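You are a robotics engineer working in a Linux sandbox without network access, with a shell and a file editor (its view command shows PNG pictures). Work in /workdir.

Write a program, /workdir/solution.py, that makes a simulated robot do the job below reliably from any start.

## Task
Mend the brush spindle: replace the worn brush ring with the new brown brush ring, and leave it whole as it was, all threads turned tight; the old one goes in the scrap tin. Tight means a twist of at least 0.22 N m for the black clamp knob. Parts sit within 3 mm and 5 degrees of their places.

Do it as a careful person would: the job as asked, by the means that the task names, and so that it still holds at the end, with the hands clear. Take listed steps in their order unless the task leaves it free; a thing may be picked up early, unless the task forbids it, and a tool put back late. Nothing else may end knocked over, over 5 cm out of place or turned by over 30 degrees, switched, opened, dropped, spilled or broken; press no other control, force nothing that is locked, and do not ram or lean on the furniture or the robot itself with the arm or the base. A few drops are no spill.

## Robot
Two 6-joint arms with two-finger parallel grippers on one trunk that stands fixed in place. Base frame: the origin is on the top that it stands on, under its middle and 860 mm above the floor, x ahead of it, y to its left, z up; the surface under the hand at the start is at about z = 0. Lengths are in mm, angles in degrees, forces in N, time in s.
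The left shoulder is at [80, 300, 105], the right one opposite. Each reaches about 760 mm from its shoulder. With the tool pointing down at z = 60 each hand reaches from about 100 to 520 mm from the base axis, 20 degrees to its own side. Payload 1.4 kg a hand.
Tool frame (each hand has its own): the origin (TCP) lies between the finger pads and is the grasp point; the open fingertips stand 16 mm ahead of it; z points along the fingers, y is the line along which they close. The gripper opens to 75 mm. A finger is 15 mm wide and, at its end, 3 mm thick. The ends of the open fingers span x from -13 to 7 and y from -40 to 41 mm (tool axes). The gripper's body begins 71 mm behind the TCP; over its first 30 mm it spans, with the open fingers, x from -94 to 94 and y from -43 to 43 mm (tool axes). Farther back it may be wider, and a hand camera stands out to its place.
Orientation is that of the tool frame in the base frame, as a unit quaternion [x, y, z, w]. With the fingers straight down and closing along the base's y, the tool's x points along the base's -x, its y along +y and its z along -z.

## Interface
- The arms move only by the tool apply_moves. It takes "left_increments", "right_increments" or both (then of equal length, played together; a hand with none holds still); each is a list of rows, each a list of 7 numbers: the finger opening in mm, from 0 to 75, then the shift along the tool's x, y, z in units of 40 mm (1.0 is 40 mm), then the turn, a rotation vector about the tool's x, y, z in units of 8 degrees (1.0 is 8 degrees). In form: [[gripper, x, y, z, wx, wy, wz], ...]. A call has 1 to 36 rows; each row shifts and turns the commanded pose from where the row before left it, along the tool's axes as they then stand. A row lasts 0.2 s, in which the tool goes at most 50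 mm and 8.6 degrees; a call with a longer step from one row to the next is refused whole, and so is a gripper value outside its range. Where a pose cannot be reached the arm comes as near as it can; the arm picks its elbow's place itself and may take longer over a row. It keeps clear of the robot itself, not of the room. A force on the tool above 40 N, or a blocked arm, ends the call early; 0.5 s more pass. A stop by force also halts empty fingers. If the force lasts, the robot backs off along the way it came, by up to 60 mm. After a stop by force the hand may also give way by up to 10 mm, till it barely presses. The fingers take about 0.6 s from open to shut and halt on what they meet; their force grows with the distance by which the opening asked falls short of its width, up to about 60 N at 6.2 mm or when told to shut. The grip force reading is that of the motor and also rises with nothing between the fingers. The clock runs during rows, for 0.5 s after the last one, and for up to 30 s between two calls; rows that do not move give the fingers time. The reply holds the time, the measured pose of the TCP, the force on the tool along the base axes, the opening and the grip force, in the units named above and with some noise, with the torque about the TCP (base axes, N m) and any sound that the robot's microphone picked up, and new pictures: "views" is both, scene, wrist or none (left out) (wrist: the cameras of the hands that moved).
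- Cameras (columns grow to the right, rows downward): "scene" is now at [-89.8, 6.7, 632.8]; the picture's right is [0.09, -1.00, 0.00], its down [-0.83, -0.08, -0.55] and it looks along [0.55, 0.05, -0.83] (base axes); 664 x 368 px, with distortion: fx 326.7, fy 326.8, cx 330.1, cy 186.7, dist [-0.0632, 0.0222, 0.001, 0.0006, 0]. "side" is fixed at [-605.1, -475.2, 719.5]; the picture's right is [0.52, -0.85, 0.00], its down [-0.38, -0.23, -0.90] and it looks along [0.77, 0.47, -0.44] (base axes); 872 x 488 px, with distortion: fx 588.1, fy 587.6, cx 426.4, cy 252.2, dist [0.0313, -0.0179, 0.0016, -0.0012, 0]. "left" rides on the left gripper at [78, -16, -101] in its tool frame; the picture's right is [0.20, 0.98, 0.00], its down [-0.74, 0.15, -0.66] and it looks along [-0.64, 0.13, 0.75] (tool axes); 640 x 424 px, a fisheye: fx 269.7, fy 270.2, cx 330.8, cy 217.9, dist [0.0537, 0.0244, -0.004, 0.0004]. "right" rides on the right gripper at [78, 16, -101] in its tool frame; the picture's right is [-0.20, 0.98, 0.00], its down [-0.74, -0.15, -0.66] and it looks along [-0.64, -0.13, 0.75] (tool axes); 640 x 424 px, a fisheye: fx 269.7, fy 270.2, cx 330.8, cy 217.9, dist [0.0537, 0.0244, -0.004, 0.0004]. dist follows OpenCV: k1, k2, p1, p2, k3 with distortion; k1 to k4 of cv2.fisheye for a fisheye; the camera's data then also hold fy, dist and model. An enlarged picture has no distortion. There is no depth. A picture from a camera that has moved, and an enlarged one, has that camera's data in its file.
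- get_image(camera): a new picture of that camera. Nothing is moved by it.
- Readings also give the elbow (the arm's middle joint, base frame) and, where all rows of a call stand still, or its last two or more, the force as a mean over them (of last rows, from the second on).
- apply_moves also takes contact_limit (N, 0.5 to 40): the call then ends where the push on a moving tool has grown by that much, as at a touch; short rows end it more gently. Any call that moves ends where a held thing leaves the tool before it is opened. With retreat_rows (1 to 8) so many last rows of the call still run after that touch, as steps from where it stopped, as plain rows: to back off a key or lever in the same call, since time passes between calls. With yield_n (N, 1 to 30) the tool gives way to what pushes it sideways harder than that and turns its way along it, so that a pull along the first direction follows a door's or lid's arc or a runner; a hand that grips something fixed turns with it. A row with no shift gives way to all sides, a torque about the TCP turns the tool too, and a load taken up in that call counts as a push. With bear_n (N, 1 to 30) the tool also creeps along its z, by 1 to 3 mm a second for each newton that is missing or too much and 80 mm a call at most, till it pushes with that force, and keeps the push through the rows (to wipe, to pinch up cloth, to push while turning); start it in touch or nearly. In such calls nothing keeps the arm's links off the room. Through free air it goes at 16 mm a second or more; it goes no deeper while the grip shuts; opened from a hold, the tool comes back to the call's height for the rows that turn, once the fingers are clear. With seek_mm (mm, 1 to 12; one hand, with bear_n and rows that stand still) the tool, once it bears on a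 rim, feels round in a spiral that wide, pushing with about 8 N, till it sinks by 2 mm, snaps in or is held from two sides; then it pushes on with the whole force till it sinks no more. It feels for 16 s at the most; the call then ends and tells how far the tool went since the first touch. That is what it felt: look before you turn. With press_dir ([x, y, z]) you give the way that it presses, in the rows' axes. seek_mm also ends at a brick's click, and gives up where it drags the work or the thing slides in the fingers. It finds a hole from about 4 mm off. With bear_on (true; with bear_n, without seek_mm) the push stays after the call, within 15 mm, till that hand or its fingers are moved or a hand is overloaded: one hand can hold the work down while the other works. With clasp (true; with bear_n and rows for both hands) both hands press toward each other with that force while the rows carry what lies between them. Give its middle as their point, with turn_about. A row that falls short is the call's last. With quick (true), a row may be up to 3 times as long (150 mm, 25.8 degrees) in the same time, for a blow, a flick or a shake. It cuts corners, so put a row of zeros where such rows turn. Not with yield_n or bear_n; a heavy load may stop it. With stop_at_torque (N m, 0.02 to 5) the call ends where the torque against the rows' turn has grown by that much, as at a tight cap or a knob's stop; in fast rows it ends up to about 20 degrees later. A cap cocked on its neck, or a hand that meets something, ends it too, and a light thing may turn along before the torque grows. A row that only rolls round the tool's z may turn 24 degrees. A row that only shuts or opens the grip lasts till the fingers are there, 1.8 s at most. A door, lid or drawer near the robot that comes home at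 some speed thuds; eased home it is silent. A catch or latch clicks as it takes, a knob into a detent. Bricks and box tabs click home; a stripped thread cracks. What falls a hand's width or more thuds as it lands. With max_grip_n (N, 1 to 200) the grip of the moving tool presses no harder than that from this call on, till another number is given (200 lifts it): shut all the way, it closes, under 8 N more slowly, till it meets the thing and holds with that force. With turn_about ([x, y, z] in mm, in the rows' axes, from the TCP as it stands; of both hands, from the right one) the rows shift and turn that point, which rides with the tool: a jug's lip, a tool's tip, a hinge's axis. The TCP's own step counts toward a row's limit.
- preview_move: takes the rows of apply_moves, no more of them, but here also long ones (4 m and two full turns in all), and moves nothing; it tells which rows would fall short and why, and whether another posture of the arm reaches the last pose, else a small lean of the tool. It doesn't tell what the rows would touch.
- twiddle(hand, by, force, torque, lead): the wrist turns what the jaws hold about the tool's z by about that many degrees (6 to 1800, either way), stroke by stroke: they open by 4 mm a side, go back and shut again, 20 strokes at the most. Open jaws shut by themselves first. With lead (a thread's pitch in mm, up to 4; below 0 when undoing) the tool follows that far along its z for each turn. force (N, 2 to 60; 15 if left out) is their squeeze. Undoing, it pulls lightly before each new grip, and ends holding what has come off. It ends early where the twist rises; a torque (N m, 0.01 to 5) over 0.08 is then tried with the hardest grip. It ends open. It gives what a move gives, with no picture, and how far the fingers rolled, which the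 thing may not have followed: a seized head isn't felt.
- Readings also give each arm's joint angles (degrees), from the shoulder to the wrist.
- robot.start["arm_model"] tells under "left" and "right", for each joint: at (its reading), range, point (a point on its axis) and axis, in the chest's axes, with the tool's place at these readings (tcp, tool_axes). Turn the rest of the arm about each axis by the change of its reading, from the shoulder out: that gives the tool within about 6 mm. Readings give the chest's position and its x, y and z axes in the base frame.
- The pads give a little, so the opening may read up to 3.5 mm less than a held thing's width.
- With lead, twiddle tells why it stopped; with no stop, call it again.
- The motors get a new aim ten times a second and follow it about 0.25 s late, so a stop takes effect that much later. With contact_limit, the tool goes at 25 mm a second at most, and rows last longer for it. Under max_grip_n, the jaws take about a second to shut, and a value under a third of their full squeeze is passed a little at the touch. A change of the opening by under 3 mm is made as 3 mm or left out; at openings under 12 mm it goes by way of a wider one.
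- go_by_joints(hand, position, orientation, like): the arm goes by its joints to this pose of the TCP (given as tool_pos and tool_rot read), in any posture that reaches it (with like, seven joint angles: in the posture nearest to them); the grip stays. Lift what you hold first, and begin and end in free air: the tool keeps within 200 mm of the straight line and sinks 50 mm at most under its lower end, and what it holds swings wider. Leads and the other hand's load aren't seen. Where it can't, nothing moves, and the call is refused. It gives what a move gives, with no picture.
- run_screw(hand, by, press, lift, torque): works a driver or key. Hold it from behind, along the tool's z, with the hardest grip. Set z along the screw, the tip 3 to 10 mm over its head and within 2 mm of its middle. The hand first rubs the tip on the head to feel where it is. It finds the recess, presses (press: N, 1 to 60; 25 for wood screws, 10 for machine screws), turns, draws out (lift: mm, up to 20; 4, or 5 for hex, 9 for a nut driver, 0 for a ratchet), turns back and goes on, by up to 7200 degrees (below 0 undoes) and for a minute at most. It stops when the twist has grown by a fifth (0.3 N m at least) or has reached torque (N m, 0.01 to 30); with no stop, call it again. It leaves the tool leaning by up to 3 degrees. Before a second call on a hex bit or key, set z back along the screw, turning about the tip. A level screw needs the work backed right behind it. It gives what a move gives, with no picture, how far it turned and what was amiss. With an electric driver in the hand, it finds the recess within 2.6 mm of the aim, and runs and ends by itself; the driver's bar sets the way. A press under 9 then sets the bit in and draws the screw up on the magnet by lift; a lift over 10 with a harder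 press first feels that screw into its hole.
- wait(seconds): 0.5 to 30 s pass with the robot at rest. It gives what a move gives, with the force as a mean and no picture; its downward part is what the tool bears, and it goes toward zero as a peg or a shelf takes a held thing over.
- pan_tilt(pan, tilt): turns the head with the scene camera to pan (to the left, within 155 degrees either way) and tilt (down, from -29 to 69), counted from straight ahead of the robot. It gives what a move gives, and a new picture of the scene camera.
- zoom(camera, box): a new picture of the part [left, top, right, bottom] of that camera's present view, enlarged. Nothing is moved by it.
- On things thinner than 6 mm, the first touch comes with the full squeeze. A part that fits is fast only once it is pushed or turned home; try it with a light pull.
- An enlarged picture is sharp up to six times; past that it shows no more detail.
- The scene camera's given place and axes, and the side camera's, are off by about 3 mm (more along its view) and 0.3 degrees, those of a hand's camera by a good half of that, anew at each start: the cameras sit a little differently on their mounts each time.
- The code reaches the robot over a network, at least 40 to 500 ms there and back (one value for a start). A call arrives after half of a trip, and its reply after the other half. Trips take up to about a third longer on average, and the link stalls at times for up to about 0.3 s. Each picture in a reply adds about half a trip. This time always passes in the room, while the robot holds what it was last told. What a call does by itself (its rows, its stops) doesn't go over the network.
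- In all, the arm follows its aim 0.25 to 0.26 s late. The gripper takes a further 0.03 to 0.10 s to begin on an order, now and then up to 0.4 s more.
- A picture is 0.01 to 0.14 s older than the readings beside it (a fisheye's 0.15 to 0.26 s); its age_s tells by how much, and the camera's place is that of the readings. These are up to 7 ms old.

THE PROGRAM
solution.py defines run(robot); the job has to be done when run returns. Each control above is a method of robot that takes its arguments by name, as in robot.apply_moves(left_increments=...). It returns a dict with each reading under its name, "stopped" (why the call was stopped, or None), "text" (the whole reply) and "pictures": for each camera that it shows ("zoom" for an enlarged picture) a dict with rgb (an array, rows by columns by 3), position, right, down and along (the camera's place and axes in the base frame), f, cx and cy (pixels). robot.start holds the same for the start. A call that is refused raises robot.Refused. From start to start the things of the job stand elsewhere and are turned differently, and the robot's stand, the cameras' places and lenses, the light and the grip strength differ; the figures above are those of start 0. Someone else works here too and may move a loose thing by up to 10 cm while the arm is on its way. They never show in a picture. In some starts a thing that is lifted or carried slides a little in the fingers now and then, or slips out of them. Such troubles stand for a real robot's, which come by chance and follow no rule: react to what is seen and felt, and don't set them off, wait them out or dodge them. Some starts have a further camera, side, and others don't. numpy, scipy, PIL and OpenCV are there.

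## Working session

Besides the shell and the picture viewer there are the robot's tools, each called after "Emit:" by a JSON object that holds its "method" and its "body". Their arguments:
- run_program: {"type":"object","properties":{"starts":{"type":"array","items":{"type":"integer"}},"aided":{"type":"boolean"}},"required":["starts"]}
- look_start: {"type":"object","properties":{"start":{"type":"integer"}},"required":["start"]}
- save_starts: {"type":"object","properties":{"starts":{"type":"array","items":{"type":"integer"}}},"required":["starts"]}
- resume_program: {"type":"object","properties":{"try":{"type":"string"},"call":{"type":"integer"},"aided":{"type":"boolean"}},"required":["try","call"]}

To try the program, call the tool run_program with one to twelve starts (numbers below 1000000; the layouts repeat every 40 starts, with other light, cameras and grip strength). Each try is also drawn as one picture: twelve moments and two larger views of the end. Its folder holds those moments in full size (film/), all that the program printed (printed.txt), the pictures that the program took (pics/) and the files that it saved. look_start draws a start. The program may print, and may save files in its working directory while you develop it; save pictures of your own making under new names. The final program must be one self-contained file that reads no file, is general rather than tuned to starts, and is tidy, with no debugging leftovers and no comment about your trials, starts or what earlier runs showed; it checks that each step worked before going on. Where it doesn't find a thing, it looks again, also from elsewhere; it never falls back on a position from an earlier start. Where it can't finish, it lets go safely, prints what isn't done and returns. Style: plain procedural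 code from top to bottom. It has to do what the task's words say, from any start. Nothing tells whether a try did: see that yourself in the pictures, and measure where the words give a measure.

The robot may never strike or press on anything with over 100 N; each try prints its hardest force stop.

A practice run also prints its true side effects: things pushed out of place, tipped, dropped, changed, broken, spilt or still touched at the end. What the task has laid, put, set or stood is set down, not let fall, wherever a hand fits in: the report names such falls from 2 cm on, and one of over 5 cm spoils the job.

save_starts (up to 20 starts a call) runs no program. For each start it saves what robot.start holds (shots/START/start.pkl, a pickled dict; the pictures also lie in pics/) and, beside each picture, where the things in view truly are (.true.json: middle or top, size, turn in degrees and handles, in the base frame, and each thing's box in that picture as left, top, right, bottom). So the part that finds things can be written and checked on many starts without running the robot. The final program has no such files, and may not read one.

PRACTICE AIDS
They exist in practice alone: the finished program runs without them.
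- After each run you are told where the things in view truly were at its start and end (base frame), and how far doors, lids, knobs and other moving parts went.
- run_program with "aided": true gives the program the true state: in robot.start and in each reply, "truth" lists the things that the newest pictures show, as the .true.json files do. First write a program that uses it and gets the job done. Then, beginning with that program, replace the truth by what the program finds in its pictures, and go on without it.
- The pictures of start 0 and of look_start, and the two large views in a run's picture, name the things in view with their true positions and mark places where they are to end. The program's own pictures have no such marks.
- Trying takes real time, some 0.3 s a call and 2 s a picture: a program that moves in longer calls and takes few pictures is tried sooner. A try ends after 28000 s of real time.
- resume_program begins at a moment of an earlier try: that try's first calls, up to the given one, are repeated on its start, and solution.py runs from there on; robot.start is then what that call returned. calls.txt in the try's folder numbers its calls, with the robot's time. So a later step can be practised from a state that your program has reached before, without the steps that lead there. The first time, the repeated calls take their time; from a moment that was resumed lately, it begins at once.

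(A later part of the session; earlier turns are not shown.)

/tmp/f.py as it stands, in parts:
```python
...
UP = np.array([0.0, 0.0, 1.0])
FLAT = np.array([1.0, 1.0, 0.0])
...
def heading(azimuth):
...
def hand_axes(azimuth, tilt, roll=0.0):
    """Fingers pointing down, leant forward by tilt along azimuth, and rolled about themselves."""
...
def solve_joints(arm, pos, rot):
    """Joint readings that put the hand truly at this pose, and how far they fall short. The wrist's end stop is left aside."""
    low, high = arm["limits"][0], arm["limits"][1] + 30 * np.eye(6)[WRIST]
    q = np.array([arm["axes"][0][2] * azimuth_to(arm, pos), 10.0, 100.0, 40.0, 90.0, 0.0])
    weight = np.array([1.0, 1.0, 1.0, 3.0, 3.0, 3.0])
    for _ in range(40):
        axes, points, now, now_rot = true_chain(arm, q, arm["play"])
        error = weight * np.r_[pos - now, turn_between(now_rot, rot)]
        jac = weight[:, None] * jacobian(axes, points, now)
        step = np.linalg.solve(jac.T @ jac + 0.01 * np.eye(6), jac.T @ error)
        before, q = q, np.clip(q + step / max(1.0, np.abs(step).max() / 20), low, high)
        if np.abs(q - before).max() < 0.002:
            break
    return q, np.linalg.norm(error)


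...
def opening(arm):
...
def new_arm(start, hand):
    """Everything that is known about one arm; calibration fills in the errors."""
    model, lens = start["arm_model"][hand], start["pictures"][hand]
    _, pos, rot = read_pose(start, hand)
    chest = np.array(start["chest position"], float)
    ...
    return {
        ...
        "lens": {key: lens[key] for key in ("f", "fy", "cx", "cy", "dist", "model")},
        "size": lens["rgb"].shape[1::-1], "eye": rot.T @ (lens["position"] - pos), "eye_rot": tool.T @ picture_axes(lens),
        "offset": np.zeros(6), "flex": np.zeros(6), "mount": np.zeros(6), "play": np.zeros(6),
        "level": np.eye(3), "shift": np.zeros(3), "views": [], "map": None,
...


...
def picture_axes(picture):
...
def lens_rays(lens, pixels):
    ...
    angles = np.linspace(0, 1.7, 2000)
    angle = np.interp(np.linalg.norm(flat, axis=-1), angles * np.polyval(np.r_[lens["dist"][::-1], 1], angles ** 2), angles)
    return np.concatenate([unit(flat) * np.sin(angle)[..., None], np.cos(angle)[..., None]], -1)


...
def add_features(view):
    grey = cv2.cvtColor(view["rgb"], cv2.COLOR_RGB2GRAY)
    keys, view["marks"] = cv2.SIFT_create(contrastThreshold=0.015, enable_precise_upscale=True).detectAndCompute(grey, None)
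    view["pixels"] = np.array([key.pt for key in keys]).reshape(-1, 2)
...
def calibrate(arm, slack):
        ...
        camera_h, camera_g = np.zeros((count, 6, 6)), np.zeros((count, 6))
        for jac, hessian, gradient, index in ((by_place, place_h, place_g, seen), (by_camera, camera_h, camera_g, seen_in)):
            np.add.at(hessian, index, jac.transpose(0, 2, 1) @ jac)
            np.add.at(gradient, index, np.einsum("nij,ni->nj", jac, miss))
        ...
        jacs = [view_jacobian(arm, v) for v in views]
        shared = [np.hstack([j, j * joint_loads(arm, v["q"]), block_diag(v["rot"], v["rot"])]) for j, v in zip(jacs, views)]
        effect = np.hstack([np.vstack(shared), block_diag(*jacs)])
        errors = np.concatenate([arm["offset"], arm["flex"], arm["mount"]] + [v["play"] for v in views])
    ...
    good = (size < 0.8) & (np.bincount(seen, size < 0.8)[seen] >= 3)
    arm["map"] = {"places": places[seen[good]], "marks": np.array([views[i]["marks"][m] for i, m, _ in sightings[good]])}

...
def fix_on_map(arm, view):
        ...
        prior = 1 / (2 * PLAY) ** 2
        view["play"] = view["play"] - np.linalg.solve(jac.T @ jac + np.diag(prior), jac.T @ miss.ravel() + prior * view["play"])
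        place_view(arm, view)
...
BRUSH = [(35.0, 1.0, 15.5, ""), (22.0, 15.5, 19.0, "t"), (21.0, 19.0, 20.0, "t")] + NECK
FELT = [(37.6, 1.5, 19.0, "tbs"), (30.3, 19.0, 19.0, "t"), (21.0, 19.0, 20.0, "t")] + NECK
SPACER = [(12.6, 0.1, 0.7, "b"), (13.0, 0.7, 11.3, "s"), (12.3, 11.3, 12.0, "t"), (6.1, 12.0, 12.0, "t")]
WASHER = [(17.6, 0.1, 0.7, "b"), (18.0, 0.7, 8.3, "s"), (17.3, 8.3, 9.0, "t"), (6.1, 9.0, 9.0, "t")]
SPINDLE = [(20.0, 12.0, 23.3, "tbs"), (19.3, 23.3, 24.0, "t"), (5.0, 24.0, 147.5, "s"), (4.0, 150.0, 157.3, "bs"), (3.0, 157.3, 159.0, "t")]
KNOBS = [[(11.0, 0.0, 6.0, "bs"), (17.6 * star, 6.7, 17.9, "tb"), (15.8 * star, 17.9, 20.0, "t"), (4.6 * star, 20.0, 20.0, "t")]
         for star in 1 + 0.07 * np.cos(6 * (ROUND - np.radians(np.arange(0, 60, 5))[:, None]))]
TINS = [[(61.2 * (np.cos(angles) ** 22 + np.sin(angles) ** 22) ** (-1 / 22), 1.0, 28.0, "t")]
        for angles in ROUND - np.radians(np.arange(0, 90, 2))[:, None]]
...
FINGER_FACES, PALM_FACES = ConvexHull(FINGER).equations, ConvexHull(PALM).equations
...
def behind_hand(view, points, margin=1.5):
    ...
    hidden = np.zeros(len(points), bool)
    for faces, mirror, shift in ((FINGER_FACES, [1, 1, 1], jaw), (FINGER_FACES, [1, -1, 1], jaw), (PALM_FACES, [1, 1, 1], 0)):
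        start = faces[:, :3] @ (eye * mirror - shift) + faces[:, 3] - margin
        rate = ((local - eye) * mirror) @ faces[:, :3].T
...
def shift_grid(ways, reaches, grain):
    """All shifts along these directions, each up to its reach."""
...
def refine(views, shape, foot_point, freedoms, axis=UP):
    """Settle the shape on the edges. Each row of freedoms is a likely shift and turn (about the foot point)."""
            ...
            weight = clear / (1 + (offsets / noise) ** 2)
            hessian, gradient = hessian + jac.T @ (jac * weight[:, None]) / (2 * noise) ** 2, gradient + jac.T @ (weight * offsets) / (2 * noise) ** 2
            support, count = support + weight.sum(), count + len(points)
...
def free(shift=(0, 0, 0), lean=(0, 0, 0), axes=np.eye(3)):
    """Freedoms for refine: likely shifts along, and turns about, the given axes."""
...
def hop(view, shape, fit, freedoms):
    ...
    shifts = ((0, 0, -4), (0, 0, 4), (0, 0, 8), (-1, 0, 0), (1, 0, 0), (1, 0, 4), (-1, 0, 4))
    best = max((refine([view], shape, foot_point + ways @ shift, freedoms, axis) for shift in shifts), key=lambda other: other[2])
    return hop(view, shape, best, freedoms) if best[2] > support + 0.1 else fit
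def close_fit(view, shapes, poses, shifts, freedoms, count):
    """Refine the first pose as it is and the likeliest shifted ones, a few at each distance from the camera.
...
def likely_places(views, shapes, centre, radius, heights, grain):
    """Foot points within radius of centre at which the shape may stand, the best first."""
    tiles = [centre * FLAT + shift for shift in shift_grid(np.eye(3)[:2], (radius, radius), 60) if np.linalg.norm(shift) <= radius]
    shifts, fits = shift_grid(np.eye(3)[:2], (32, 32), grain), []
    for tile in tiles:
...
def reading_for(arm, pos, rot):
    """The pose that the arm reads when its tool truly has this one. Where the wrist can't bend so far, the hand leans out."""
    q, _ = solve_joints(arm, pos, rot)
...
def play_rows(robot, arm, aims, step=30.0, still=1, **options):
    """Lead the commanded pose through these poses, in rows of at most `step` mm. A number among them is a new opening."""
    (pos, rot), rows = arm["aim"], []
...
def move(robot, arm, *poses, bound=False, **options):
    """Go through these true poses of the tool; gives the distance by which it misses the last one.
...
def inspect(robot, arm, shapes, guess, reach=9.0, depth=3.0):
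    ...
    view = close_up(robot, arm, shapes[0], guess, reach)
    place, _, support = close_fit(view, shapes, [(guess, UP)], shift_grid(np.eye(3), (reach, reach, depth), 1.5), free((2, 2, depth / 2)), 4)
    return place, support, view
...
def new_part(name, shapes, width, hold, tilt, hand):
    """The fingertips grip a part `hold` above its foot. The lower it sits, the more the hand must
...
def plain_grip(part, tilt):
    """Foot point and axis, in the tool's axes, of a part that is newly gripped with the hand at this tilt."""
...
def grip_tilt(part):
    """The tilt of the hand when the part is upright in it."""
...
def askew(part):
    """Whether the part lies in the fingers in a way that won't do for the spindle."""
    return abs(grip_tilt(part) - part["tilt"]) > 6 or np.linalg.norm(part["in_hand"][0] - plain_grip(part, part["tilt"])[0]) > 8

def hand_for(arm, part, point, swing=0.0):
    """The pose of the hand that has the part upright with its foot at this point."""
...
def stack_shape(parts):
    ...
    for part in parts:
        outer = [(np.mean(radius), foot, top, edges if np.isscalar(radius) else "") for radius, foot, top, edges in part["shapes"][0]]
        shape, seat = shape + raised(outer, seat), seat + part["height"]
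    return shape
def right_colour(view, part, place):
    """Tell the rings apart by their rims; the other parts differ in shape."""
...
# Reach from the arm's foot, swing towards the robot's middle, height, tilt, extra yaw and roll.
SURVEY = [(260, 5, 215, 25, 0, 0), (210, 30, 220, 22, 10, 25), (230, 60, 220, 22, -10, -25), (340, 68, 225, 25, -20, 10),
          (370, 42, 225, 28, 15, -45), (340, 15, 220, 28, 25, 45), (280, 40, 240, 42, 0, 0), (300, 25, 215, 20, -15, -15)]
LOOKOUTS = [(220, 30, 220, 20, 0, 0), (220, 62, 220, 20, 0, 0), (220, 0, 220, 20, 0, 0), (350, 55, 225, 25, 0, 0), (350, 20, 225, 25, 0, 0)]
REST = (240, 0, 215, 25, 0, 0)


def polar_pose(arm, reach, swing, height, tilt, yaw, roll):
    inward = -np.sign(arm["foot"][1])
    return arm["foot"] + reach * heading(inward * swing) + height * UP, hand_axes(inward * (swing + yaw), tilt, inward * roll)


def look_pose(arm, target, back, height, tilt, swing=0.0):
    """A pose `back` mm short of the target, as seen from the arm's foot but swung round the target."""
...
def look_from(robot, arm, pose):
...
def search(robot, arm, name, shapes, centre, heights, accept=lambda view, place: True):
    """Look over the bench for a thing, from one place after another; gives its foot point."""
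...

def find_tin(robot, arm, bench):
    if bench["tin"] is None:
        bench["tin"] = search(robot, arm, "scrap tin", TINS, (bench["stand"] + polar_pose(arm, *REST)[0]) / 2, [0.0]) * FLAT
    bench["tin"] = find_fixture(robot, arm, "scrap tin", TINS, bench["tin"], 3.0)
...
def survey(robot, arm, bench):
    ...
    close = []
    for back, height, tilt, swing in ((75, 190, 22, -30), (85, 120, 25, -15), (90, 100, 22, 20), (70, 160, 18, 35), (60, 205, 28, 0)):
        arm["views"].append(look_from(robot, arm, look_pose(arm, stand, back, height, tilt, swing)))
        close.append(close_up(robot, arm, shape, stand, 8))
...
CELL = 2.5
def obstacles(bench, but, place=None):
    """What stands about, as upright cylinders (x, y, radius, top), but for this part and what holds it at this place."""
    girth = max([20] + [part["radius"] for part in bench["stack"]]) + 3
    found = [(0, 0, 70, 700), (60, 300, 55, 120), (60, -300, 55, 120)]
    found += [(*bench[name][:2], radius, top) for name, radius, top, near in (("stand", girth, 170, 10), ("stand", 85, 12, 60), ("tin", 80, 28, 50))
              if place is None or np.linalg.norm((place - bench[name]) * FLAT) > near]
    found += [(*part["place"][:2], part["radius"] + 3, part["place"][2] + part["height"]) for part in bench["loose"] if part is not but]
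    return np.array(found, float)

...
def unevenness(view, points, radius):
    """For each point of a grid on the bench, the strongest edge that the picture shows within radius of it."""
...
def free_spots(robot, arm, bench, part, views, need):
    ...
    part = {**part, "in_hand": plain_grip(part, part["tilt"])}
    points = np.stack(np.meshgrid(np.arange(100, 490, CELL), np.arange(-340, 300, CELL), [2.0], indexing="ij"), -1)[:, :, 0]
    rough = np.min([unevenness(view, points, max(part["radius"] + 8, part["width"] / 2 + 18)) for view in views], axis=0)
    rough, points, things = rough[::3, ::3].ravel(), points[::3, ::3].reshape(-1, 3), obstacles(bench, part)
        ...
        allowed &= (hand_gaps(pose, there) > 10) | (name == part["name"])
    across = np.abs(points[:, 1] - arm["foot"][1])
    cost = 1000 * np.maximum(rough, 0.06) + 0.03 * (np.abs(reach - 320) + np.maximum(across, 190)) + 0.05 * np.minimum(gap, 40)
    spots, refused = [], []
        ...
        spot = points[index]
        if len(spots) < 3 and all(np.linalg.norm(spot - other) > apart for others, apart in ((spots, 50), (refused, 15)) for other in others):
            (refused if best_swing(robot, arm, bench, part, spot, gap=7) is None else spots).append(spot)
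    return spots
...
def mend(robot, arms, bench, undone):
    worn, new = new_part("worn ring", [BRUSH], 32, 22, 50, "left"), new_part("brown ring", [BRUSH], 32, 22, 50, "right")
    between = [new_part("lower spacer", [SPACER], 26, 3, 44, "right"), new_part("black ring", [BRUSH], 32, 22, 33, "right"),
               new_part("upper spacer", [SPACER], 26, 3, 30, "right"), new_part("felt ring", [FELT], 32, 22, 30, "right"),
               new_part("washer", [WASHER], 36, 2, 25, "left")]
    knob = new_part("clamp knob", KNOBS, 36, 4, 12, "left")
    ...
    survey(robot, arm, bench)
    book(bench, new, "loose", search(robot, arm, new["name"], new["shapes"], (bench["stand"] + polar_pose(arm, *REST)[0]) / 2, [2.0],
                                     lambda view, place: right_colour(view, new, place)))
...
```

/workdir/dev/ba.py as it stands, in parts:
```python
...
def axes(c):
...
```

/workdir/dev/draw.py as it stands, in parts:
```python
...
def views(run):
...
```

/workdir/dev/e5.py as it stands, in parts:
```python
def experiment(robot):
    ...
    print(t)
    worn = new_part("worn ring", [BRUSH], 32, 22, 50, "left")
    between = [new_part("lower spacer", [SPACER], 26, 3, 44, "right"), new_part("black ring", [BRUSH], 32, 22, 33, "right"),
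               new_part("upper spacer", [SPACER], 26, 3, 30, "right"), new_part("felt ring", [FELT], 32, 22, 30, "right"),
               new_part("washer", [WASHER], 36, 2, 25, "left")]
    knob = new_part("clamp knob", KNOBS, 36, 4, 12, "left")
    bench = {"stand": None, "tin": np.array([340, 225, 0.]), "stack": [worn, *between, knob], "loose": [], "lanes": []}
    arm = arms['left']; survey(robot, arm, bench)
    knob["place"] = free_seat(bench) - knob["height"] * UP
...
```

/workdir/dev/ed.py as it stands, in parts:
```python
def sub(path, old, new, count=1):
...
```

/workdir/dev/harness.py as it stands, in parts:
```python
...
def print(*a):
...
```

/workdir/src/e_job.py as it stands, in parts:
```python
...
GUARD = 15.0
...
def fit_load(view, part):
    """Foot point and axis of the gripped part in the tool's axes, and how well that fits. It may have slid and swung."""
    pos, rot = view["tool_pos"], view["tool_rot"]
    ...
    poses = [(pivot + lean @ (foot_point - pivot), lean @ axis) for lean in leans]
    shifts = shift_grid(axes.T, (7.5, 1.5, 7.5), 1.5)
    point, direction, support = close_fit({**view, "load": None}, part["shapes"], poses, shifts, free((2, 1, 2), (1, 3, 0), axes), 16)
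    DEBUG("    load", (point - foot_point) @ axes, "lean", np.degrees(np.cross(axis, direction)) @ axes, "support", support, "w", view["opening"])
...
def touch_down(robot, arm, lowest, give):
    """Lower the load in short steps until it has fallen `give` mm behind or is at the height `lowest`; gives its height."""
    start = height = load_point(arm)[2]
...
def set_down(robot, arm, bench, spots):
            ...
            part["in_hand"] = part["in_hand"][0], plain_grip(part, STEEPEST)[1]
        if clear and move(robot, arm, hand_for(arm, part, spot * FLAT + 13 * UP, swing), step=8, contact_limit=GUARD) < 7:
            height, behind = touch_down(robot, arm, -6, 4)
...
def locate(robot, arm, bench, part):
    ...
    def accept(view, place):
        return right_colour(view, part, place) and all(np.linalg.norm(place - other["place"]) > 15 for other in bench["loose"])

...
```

```bash
cd /workdir; cp -r src src_019; python3 dev/final.py /tmp/before.py; cd dev; python3 - <<'EOF'
from ed import *
A,B,C,D,E,F,G='a_kin.py b_see.py c_move.py d_bench.py e_job.py f_knob.py g_run.py'.split()
sub(A,'''"""Joint readings that put the hand truly at this pose, and how far they fall short. The wrist's end stop is left aside."""''',
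 '''"""Joint readings that put the hand truly at this pose, the wrist's end stop aside, and how far they fall short."""''')
sub(A,'''        "size": lens["rgb"].shape[1::-1], "eye": rot.T @ (lens["position"] - pos), "eye_rot": tool.T @ picture_axes(lens),''',
 '''        "size": lens["rgb"].shape[1::-1],
        "eye": rot.T @ (lens["position"] - pos), "eye_rot": tool.T @ picture_axes(lens),''')
sub(A,'''    angle = np.interp(np.linalg.norm(flat, axis=-1), angles * np.polyval(np.r_[lens["dist"][::-1], 1], angles ** 2), angles)''',
 '''    radii = angles * np.polyval(np.r_[lens["dist"][::-1], 1], angles ** 2)
    angle = np.interp(np.linalg.norm(flat, axis=-1), radii, angles)''')
sub(A,'''    keys, view["marks"] = cv2.SIFT_create(contrastThreshold=0.015, enable_precise_upscale=True).detectAndCompute(grey, None)''',
 '''    finder = cv2.SIFT_create(contrastThreshold=0.015, enable_precise_upscale=True)
    keys, view["marks"] = finder.detectAndCompute(grey, None)''')
sub(A,'''((by_place, place_h, place_g, seen), (by_camera, camera_h, camera_g, seen_in)):''',
 '''((by_place, place_h, place_g, seen),
                                              (by_camera, camera_h, camera_g, seen_in)):''')
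sub(A,'''block_diag(v["rot"], v["rot"])]) for j, v in zip(jacs, views)]''','''block_diag(v["rot"], v["rot"])])
                  for j, v in zip(jacs, views)]''')
sub(A,'''    arm["map"] = {"places": places[seen[good]], "marks": np.array([views[i]["marks"][m] for i, m, _ in sightings[good]])}''',
 '''    marks = np.array([views[i]["marks"][m] for i, m, _ in sightings[good]])
    arm["map"] = {"places": places[seen[good]], "marks": marks}''')
sub(A,'''        view["play"] = view["play"] - np.linalg.solve(jac.T @ jac + np.diag(prior), jac.T @ miss.ravel() + prior * view["play"])''',
 '''        gradient = jac.T @ miss.ravel() + prior * view["play"]
        view["play"] = view["play"] - np.linalg.solve(jac.T @ jac + np.diag(prior), gradient)''')
sub(B,'''(5.0, 24.0, 147.5, "s"), (4.0, 150.0''','''(5.0, 24.0, 147.5, "s"),
           (4.0, 150.0''')
sub(B,'''(17.6 * star, 6.7, 17.9, "tb"), (15.8''','''(17.6 * star, 6.7, 17.9, "tb"),
          (15.8''')
sub(B,'''(FINGER_FACES, [1, -1, 1], jaw), (PALM_FACES''','''(FINGER_FACES, [1, -1, 1], jaw),
                                 (PALM_FACES''')
sub(B,'''            hessian, gradient = hessian + jac.T @ (jac * weight[:, None]) / (2 * noise) ** 2, gradient + jac.T @ (weight * offsets) / (2 * noise) ** 2''',
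 '''            hessian = hessian + jac.T @ (jac * weight[:, None]) / (2 * noise) ** 2
            gradient = gradient + jac.T @ (weight * offsets) / (2 * noise) ** 2''')
sub(B,'''    best = max((refine([view], shape, foot_point + ways @ shift, freedoms, axis) for shift in shifts), key=lambda other: other[2])''',
 '''    others = [refine([view], shape, foot_point + ways @ shift, freedoms, axis) for shift in shifts]
    best = max(others, key=lambda other: other[2])''')
sub(B,'''(radius, radius), 60) if np.linalg.norm(shift) <= radius]''','''(radius, radius), 60)
             if np.linalg.norm(shift) <= radius]''')
sub(C,'''"""The pose that the arm reads when its tool truly has this one. Where the wrist can't bend so far, the hand leans out."""''',
 '''"""The pose that the arm reads when its tool truly has this one. At the wrist's end stop the hand leans out."""''')
sub(C,'''"""Lead the commanded pose through these poses, in rows of at most `step` mm. A number among them is a new opening."""''',
 '''"""Lead the commanded pose through these poses, in rows of at most `step` mm. A plain number is a new opening."""''')
sub(C,'''    place, _, support = close_fit(view, shapes, [(guess, UP)], shift_grid(np.eye(3), (reach, reach, depth), 1.5), free((2, 2, depth / 2)), 4)''',
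 '''    shifts = shift_grid(np.eye(3), (reach, reach, depth), 1.5)
    place, _, support = close_fit(view, shapes, [(guess, UP)], shifts, free((2, 2, depth / 2)), 4)''')
sub(D,'''    return abs(grip_tilt(part) - part["tilt"]) > 6 or np.linalg.norm(part["in_hand"][0] - plain_grip(part, part["tilt"])[0]) > 8''',
 '''    slid = np.linalg.norm(part["in_hand"][0] - plain_grip(part, part["tilt"])[0])
    return abs(grip_tilt(part) - part["tilt"]) > 6 or slid > 8''')
sub(D,'''if np.isscalar(radius) else "") for radius, foot''','''if np.isscalar(radius) else "")
                 for radius, foot''')
sub(D,'''SURVEY = [(260, 5, 215, 25, 0, 0), (210, 30, 220, 22, 10, 25), (230, 60, 220, 22, -10, -25), (340, 68, 225, 25, -20, 10),
          (370, 42, 225, 28, 15, -45), (340, 15, 220, 28, 25, 45), (280, 40, 240, 42, 0, 0), (300, 25, 215, 20, -15, -15)]
LOOKOUTS = [(220, 30, 220, 20, 0, 0), (220, 62, 220, 20, 0, 0), (220, 0, 220, 20, 0, 0), (350, 55, 225, 25, 0, 0), (350, 20, 225, 25, 0, 0)]
REST = (240, 0, 215, 25, 0, 0)
''','''SURVEY = [(260, 5, 215, 25, 0, 0), (210, 30, 220, 22, 10, 25), (230, 60, 220, 22, -10, -25),
          (340, 68, 225, 25, -20, 10), (370, 42, 225, 28, 15, -45), (340, 15, 220, 28, 25, 45),
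          (280, 40, 240, 42, 0, 0), (300, 25, 215, 20, -15, -15)]
LOOKOUTS = [(220, 30, 220, 20, 0, 0), (220, 62, 220, 20, 0, 0), (220, 0, 220, 20, 0, 0),
            (350, 55, 225, 25, 0, 0), (350, 20, 225, 25, 0, 0)]
REST = (240, 0, 215, 25, 0, 0)

# Distance short of the stand, height, tilt and swing round it.
ROUND_STAND = [(75, 190, 22, -30), (85, 120, 25, -15), (90, 100, 22, 20), (70, 160, 18, 35), (60, 205, 28, 0)]
''')
sub(D,'''    for back, height, tilt, swing in ((75, 190, 22, -30), (85, 120, 25, -15), (90, 100, 22, 20), (70, 160, 18, 35), (60, 205, 28, 0)):
        arm["views"].append(look_from(robot, arm, look_pose(arm, stand, back, height, tilt, swing)))''',
'''    for entry in ROUND_STAND:
        arm["views"].append(look_from(robot, arm, look_pose(arm, stand, *entry)))''')
sub(D,'''    return arm["foot"] + reach * heading(inward * swing) + height * UP, hand_axes(inward * (swing + yaw), tilt, inward * roll)''',
'''    pos = arm["foot"] + reach * heading(inward * swing) + height * UP
    return pos, hand_axes(inward * (swing + yaw), tilt, inward * roll)''')
sub(D,'''def find_tin(robot, arm, bench):
    if bench["tin"] is None:
        bench["tin"] = search(robot, arm, "scrap tin", TINS, (bench["stand"] + polar_pose(arm, *REST)[0]) / 2, [0.0]) * FLAT''',
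'''def own_side(arm, bench):
    """The middle of this arm's side of the bench."""
    return (bench["stand"] + polar_pose(arm, *REST)[0]) / 2


def find_tin(robot, arm, bench):
    if bench["tin"] is None:
        bench["tin"] = search(robot, arm, "scrap tin", TINS, own_side(arm, bench), [0.0]) * FLAT''')
sub(D,'''"""What stands about, as upright cylinders (x, y, radius, top), but for this part and what holds it at this place."""''',
'''"""What stands about, as upright cylinders (x, y, radius, top), but for this part and what holds it there."""''')
sub(D,'''    found = [(0, 0, 70, 700), (60, 300, 55, 120), (60, -300, 55, 120)]
    found += [(*bench[name][:2], radius, top) for name, radius, top, near in (("stand", girth, 170, 10), ("stand", 85, 12, 60), ("tin", 80, 28, 50))
''','''    fixtures = (("stand", girth, 170, 10), ("stand", 85, 12, 60), ("tin", 80, 28, 50))
    found = [(0, 0, 70, 700), (60, 300, 55, 120), (60, -300, 55, 120)]
    found += [(*bench[name][:2], radius, top) for name, radius, top, near in fixtures
''')
sub(D,'''part["place"][2] + part["height"]) for part in bench["loose"] if part is not but]''','''part["place"][2] + part["height"])
              for part in bench["loose"] if part is not but]''')
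sub(D,'''    points = np.stack(np.meshgrid(np.arange(100, 490, CELL), np.arange(-340, 300, CELL), [2.0], indexing="ij"), -1)[:, :, 0]
    rough = np.min([unevenness(view, points, max(part["radius"] + 8, part["width"] / 2 + 18)) for view in views], axis=0)''',
'''    grid = np.meshgrid(np.arange(100, 490, CELL), np.arange(-340, 300, CELL), [2.0], indexing="ij")
    points, room = np.stack(grid, -1)[:, :, 0], max(part["radius"] + 8, part["width"] / 2 + 18)
    rough = np.min([unevenness(view, points, room) for view in views], axis=0)''')
sub(D,'''    across = np.abs(points[:, 1] - arm["foot"][1])
    cost = 1000 * np.maximum(rough, 0.06) + 0.03 * (np.abs(reach - 320) + np.maximum(across, 190)) + 0.05 * np.minimum(gap, 40)''',
'''    awkward = np.abs(reach - 320) + np.maximum(np.abs(points[:, 1] - arm["foot"][1]), 190)
    cost = 1000 * np.maximum(rough, 0.06) + 0.03 * awkward + 0.05 * np.minimum(gap, 40)''')
sub(D,'''> apart for others, apart in ((spots, 50)''','''> apart
                                  for others, apart in ((spots, 50)''')
sub(E,'''"""Foot point and axis of the gripped part in the tool's axes, and how well that fits. It may have slid and swung."""''',
'''"""Foot point and axis, in the tool's axes, of a gripped part that may have slid and swung, and their support."""''')
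sub(E,'''    shifts = shift_grid(axes.T, (7.5, 1.5, 7.5), 1.5)
    point, direction, support = close_fit({**view, "load": None}, part["shapes"], poses, shifts, free((2, 1, 2), (1, 3, 0), axes), 16)''',
'''    shifts, freedoms = shift_grid(axes.T, (7.5, 1.5, 7.5), 1.5), free((2, 1, 2), (1, 3, 0), axes)
    point, direction, support = close_fit({**view, "load": None}, part["shapes"], poses, shifts, freedoms, 16)''')
sub(E,'''"""Lower the load in short steps until it has fallen `give` mm behind or is at the height `lowest`; gives its height."""''',
'''"""Lower the load in short steps until it lags by `give` or is at the height `lowest`; gives its height and lag."""''')
sub(E,'''        if clear and move(robot, arm, hand_for(arm, part, spot * FLAT + 13 * UP, swing), step=8, contact_limit=GUARD) < 7:''',
'''        low = hand_for(arm, part, spot * FLAT + 13 * UP, swing)
        if clear and move(robot, arm, low, step=8, contact_limit=GUARD) < 7:''')
sub(E,'''        return right_colour(view, part, place) and all(np.linalg.norm(place - other["place"]) > 15 for other in bench["loose"])''',
'''        taken = any(np.linalg.norm(place - other["place"]) < 15 for other in bench["loose"])
        return right_colour(view, part, place) and not taken''')
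sub(G,'''    worn, new = new_part("worn ring", [BRUSH], 32, 22, 50, "left"), new_part("brown ring", [BRUSH], 32, 22, 50, "right")
    between = [new_part("lower spacer", [SPACER], 26, 3, 44, "right"), new_part("black ring", [BRUSH], 32, 22, 33, "right"),
               new_part("upper spacer", [SPACER], 26, 3, 30, "right"), new_part("felt ring", [FELT], 32, 22, 30, "right"),
''','''    worn = new_part("worn ring", [BRUSH], 32, 22, 50, "left")
    new = new_part("brown ring", [BRUSH], 32, 22, 50, "right")
    between = [new_part("lower spacer", [SPACER], 26, 3, 44, "right"),
               new_part("black ring", [BRUSH], 32, 22, 33, "right"),
               new_part("upper spacer", [SPACER], 26, 3, 30, "right"),
               new_part("felt ring", [FELT], 32, 22, 30, "right"),
''')
sub(G,'''new["shapes"], (bench["stand"] + polar_pose(arm, *REST)[0]) / 2, [2.0],''','''new["shapes"], own_side(arm, bench), [2.0],''')
EOF
cd ..; python3 dev/final.py /tmp/f.py; awk 'length>120 {print FILENAME": "FNR": "length": "$0}' /tmp/f.py | cut -c1-200; diff <(python3 -c "import ast;print(ast.unparse(ast.parse(open('/tmp/before.py').read())))") <(python3 -c "import ast;print(ast.unparse(ast.parse(open('/tmp/f.py').read())))") | grep -c '^>'
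```

```text
1470 lines; longest 150
1506 lines; longest 120
48
```

```bash
cd /workdir; python3 dev/final.py; python3 -m py_compile solution.py; grep -n -i "truth\|open(\|pickle\|debug" solution.py; cp -r src src_020
```

```text
1506 lines; longest 120
```

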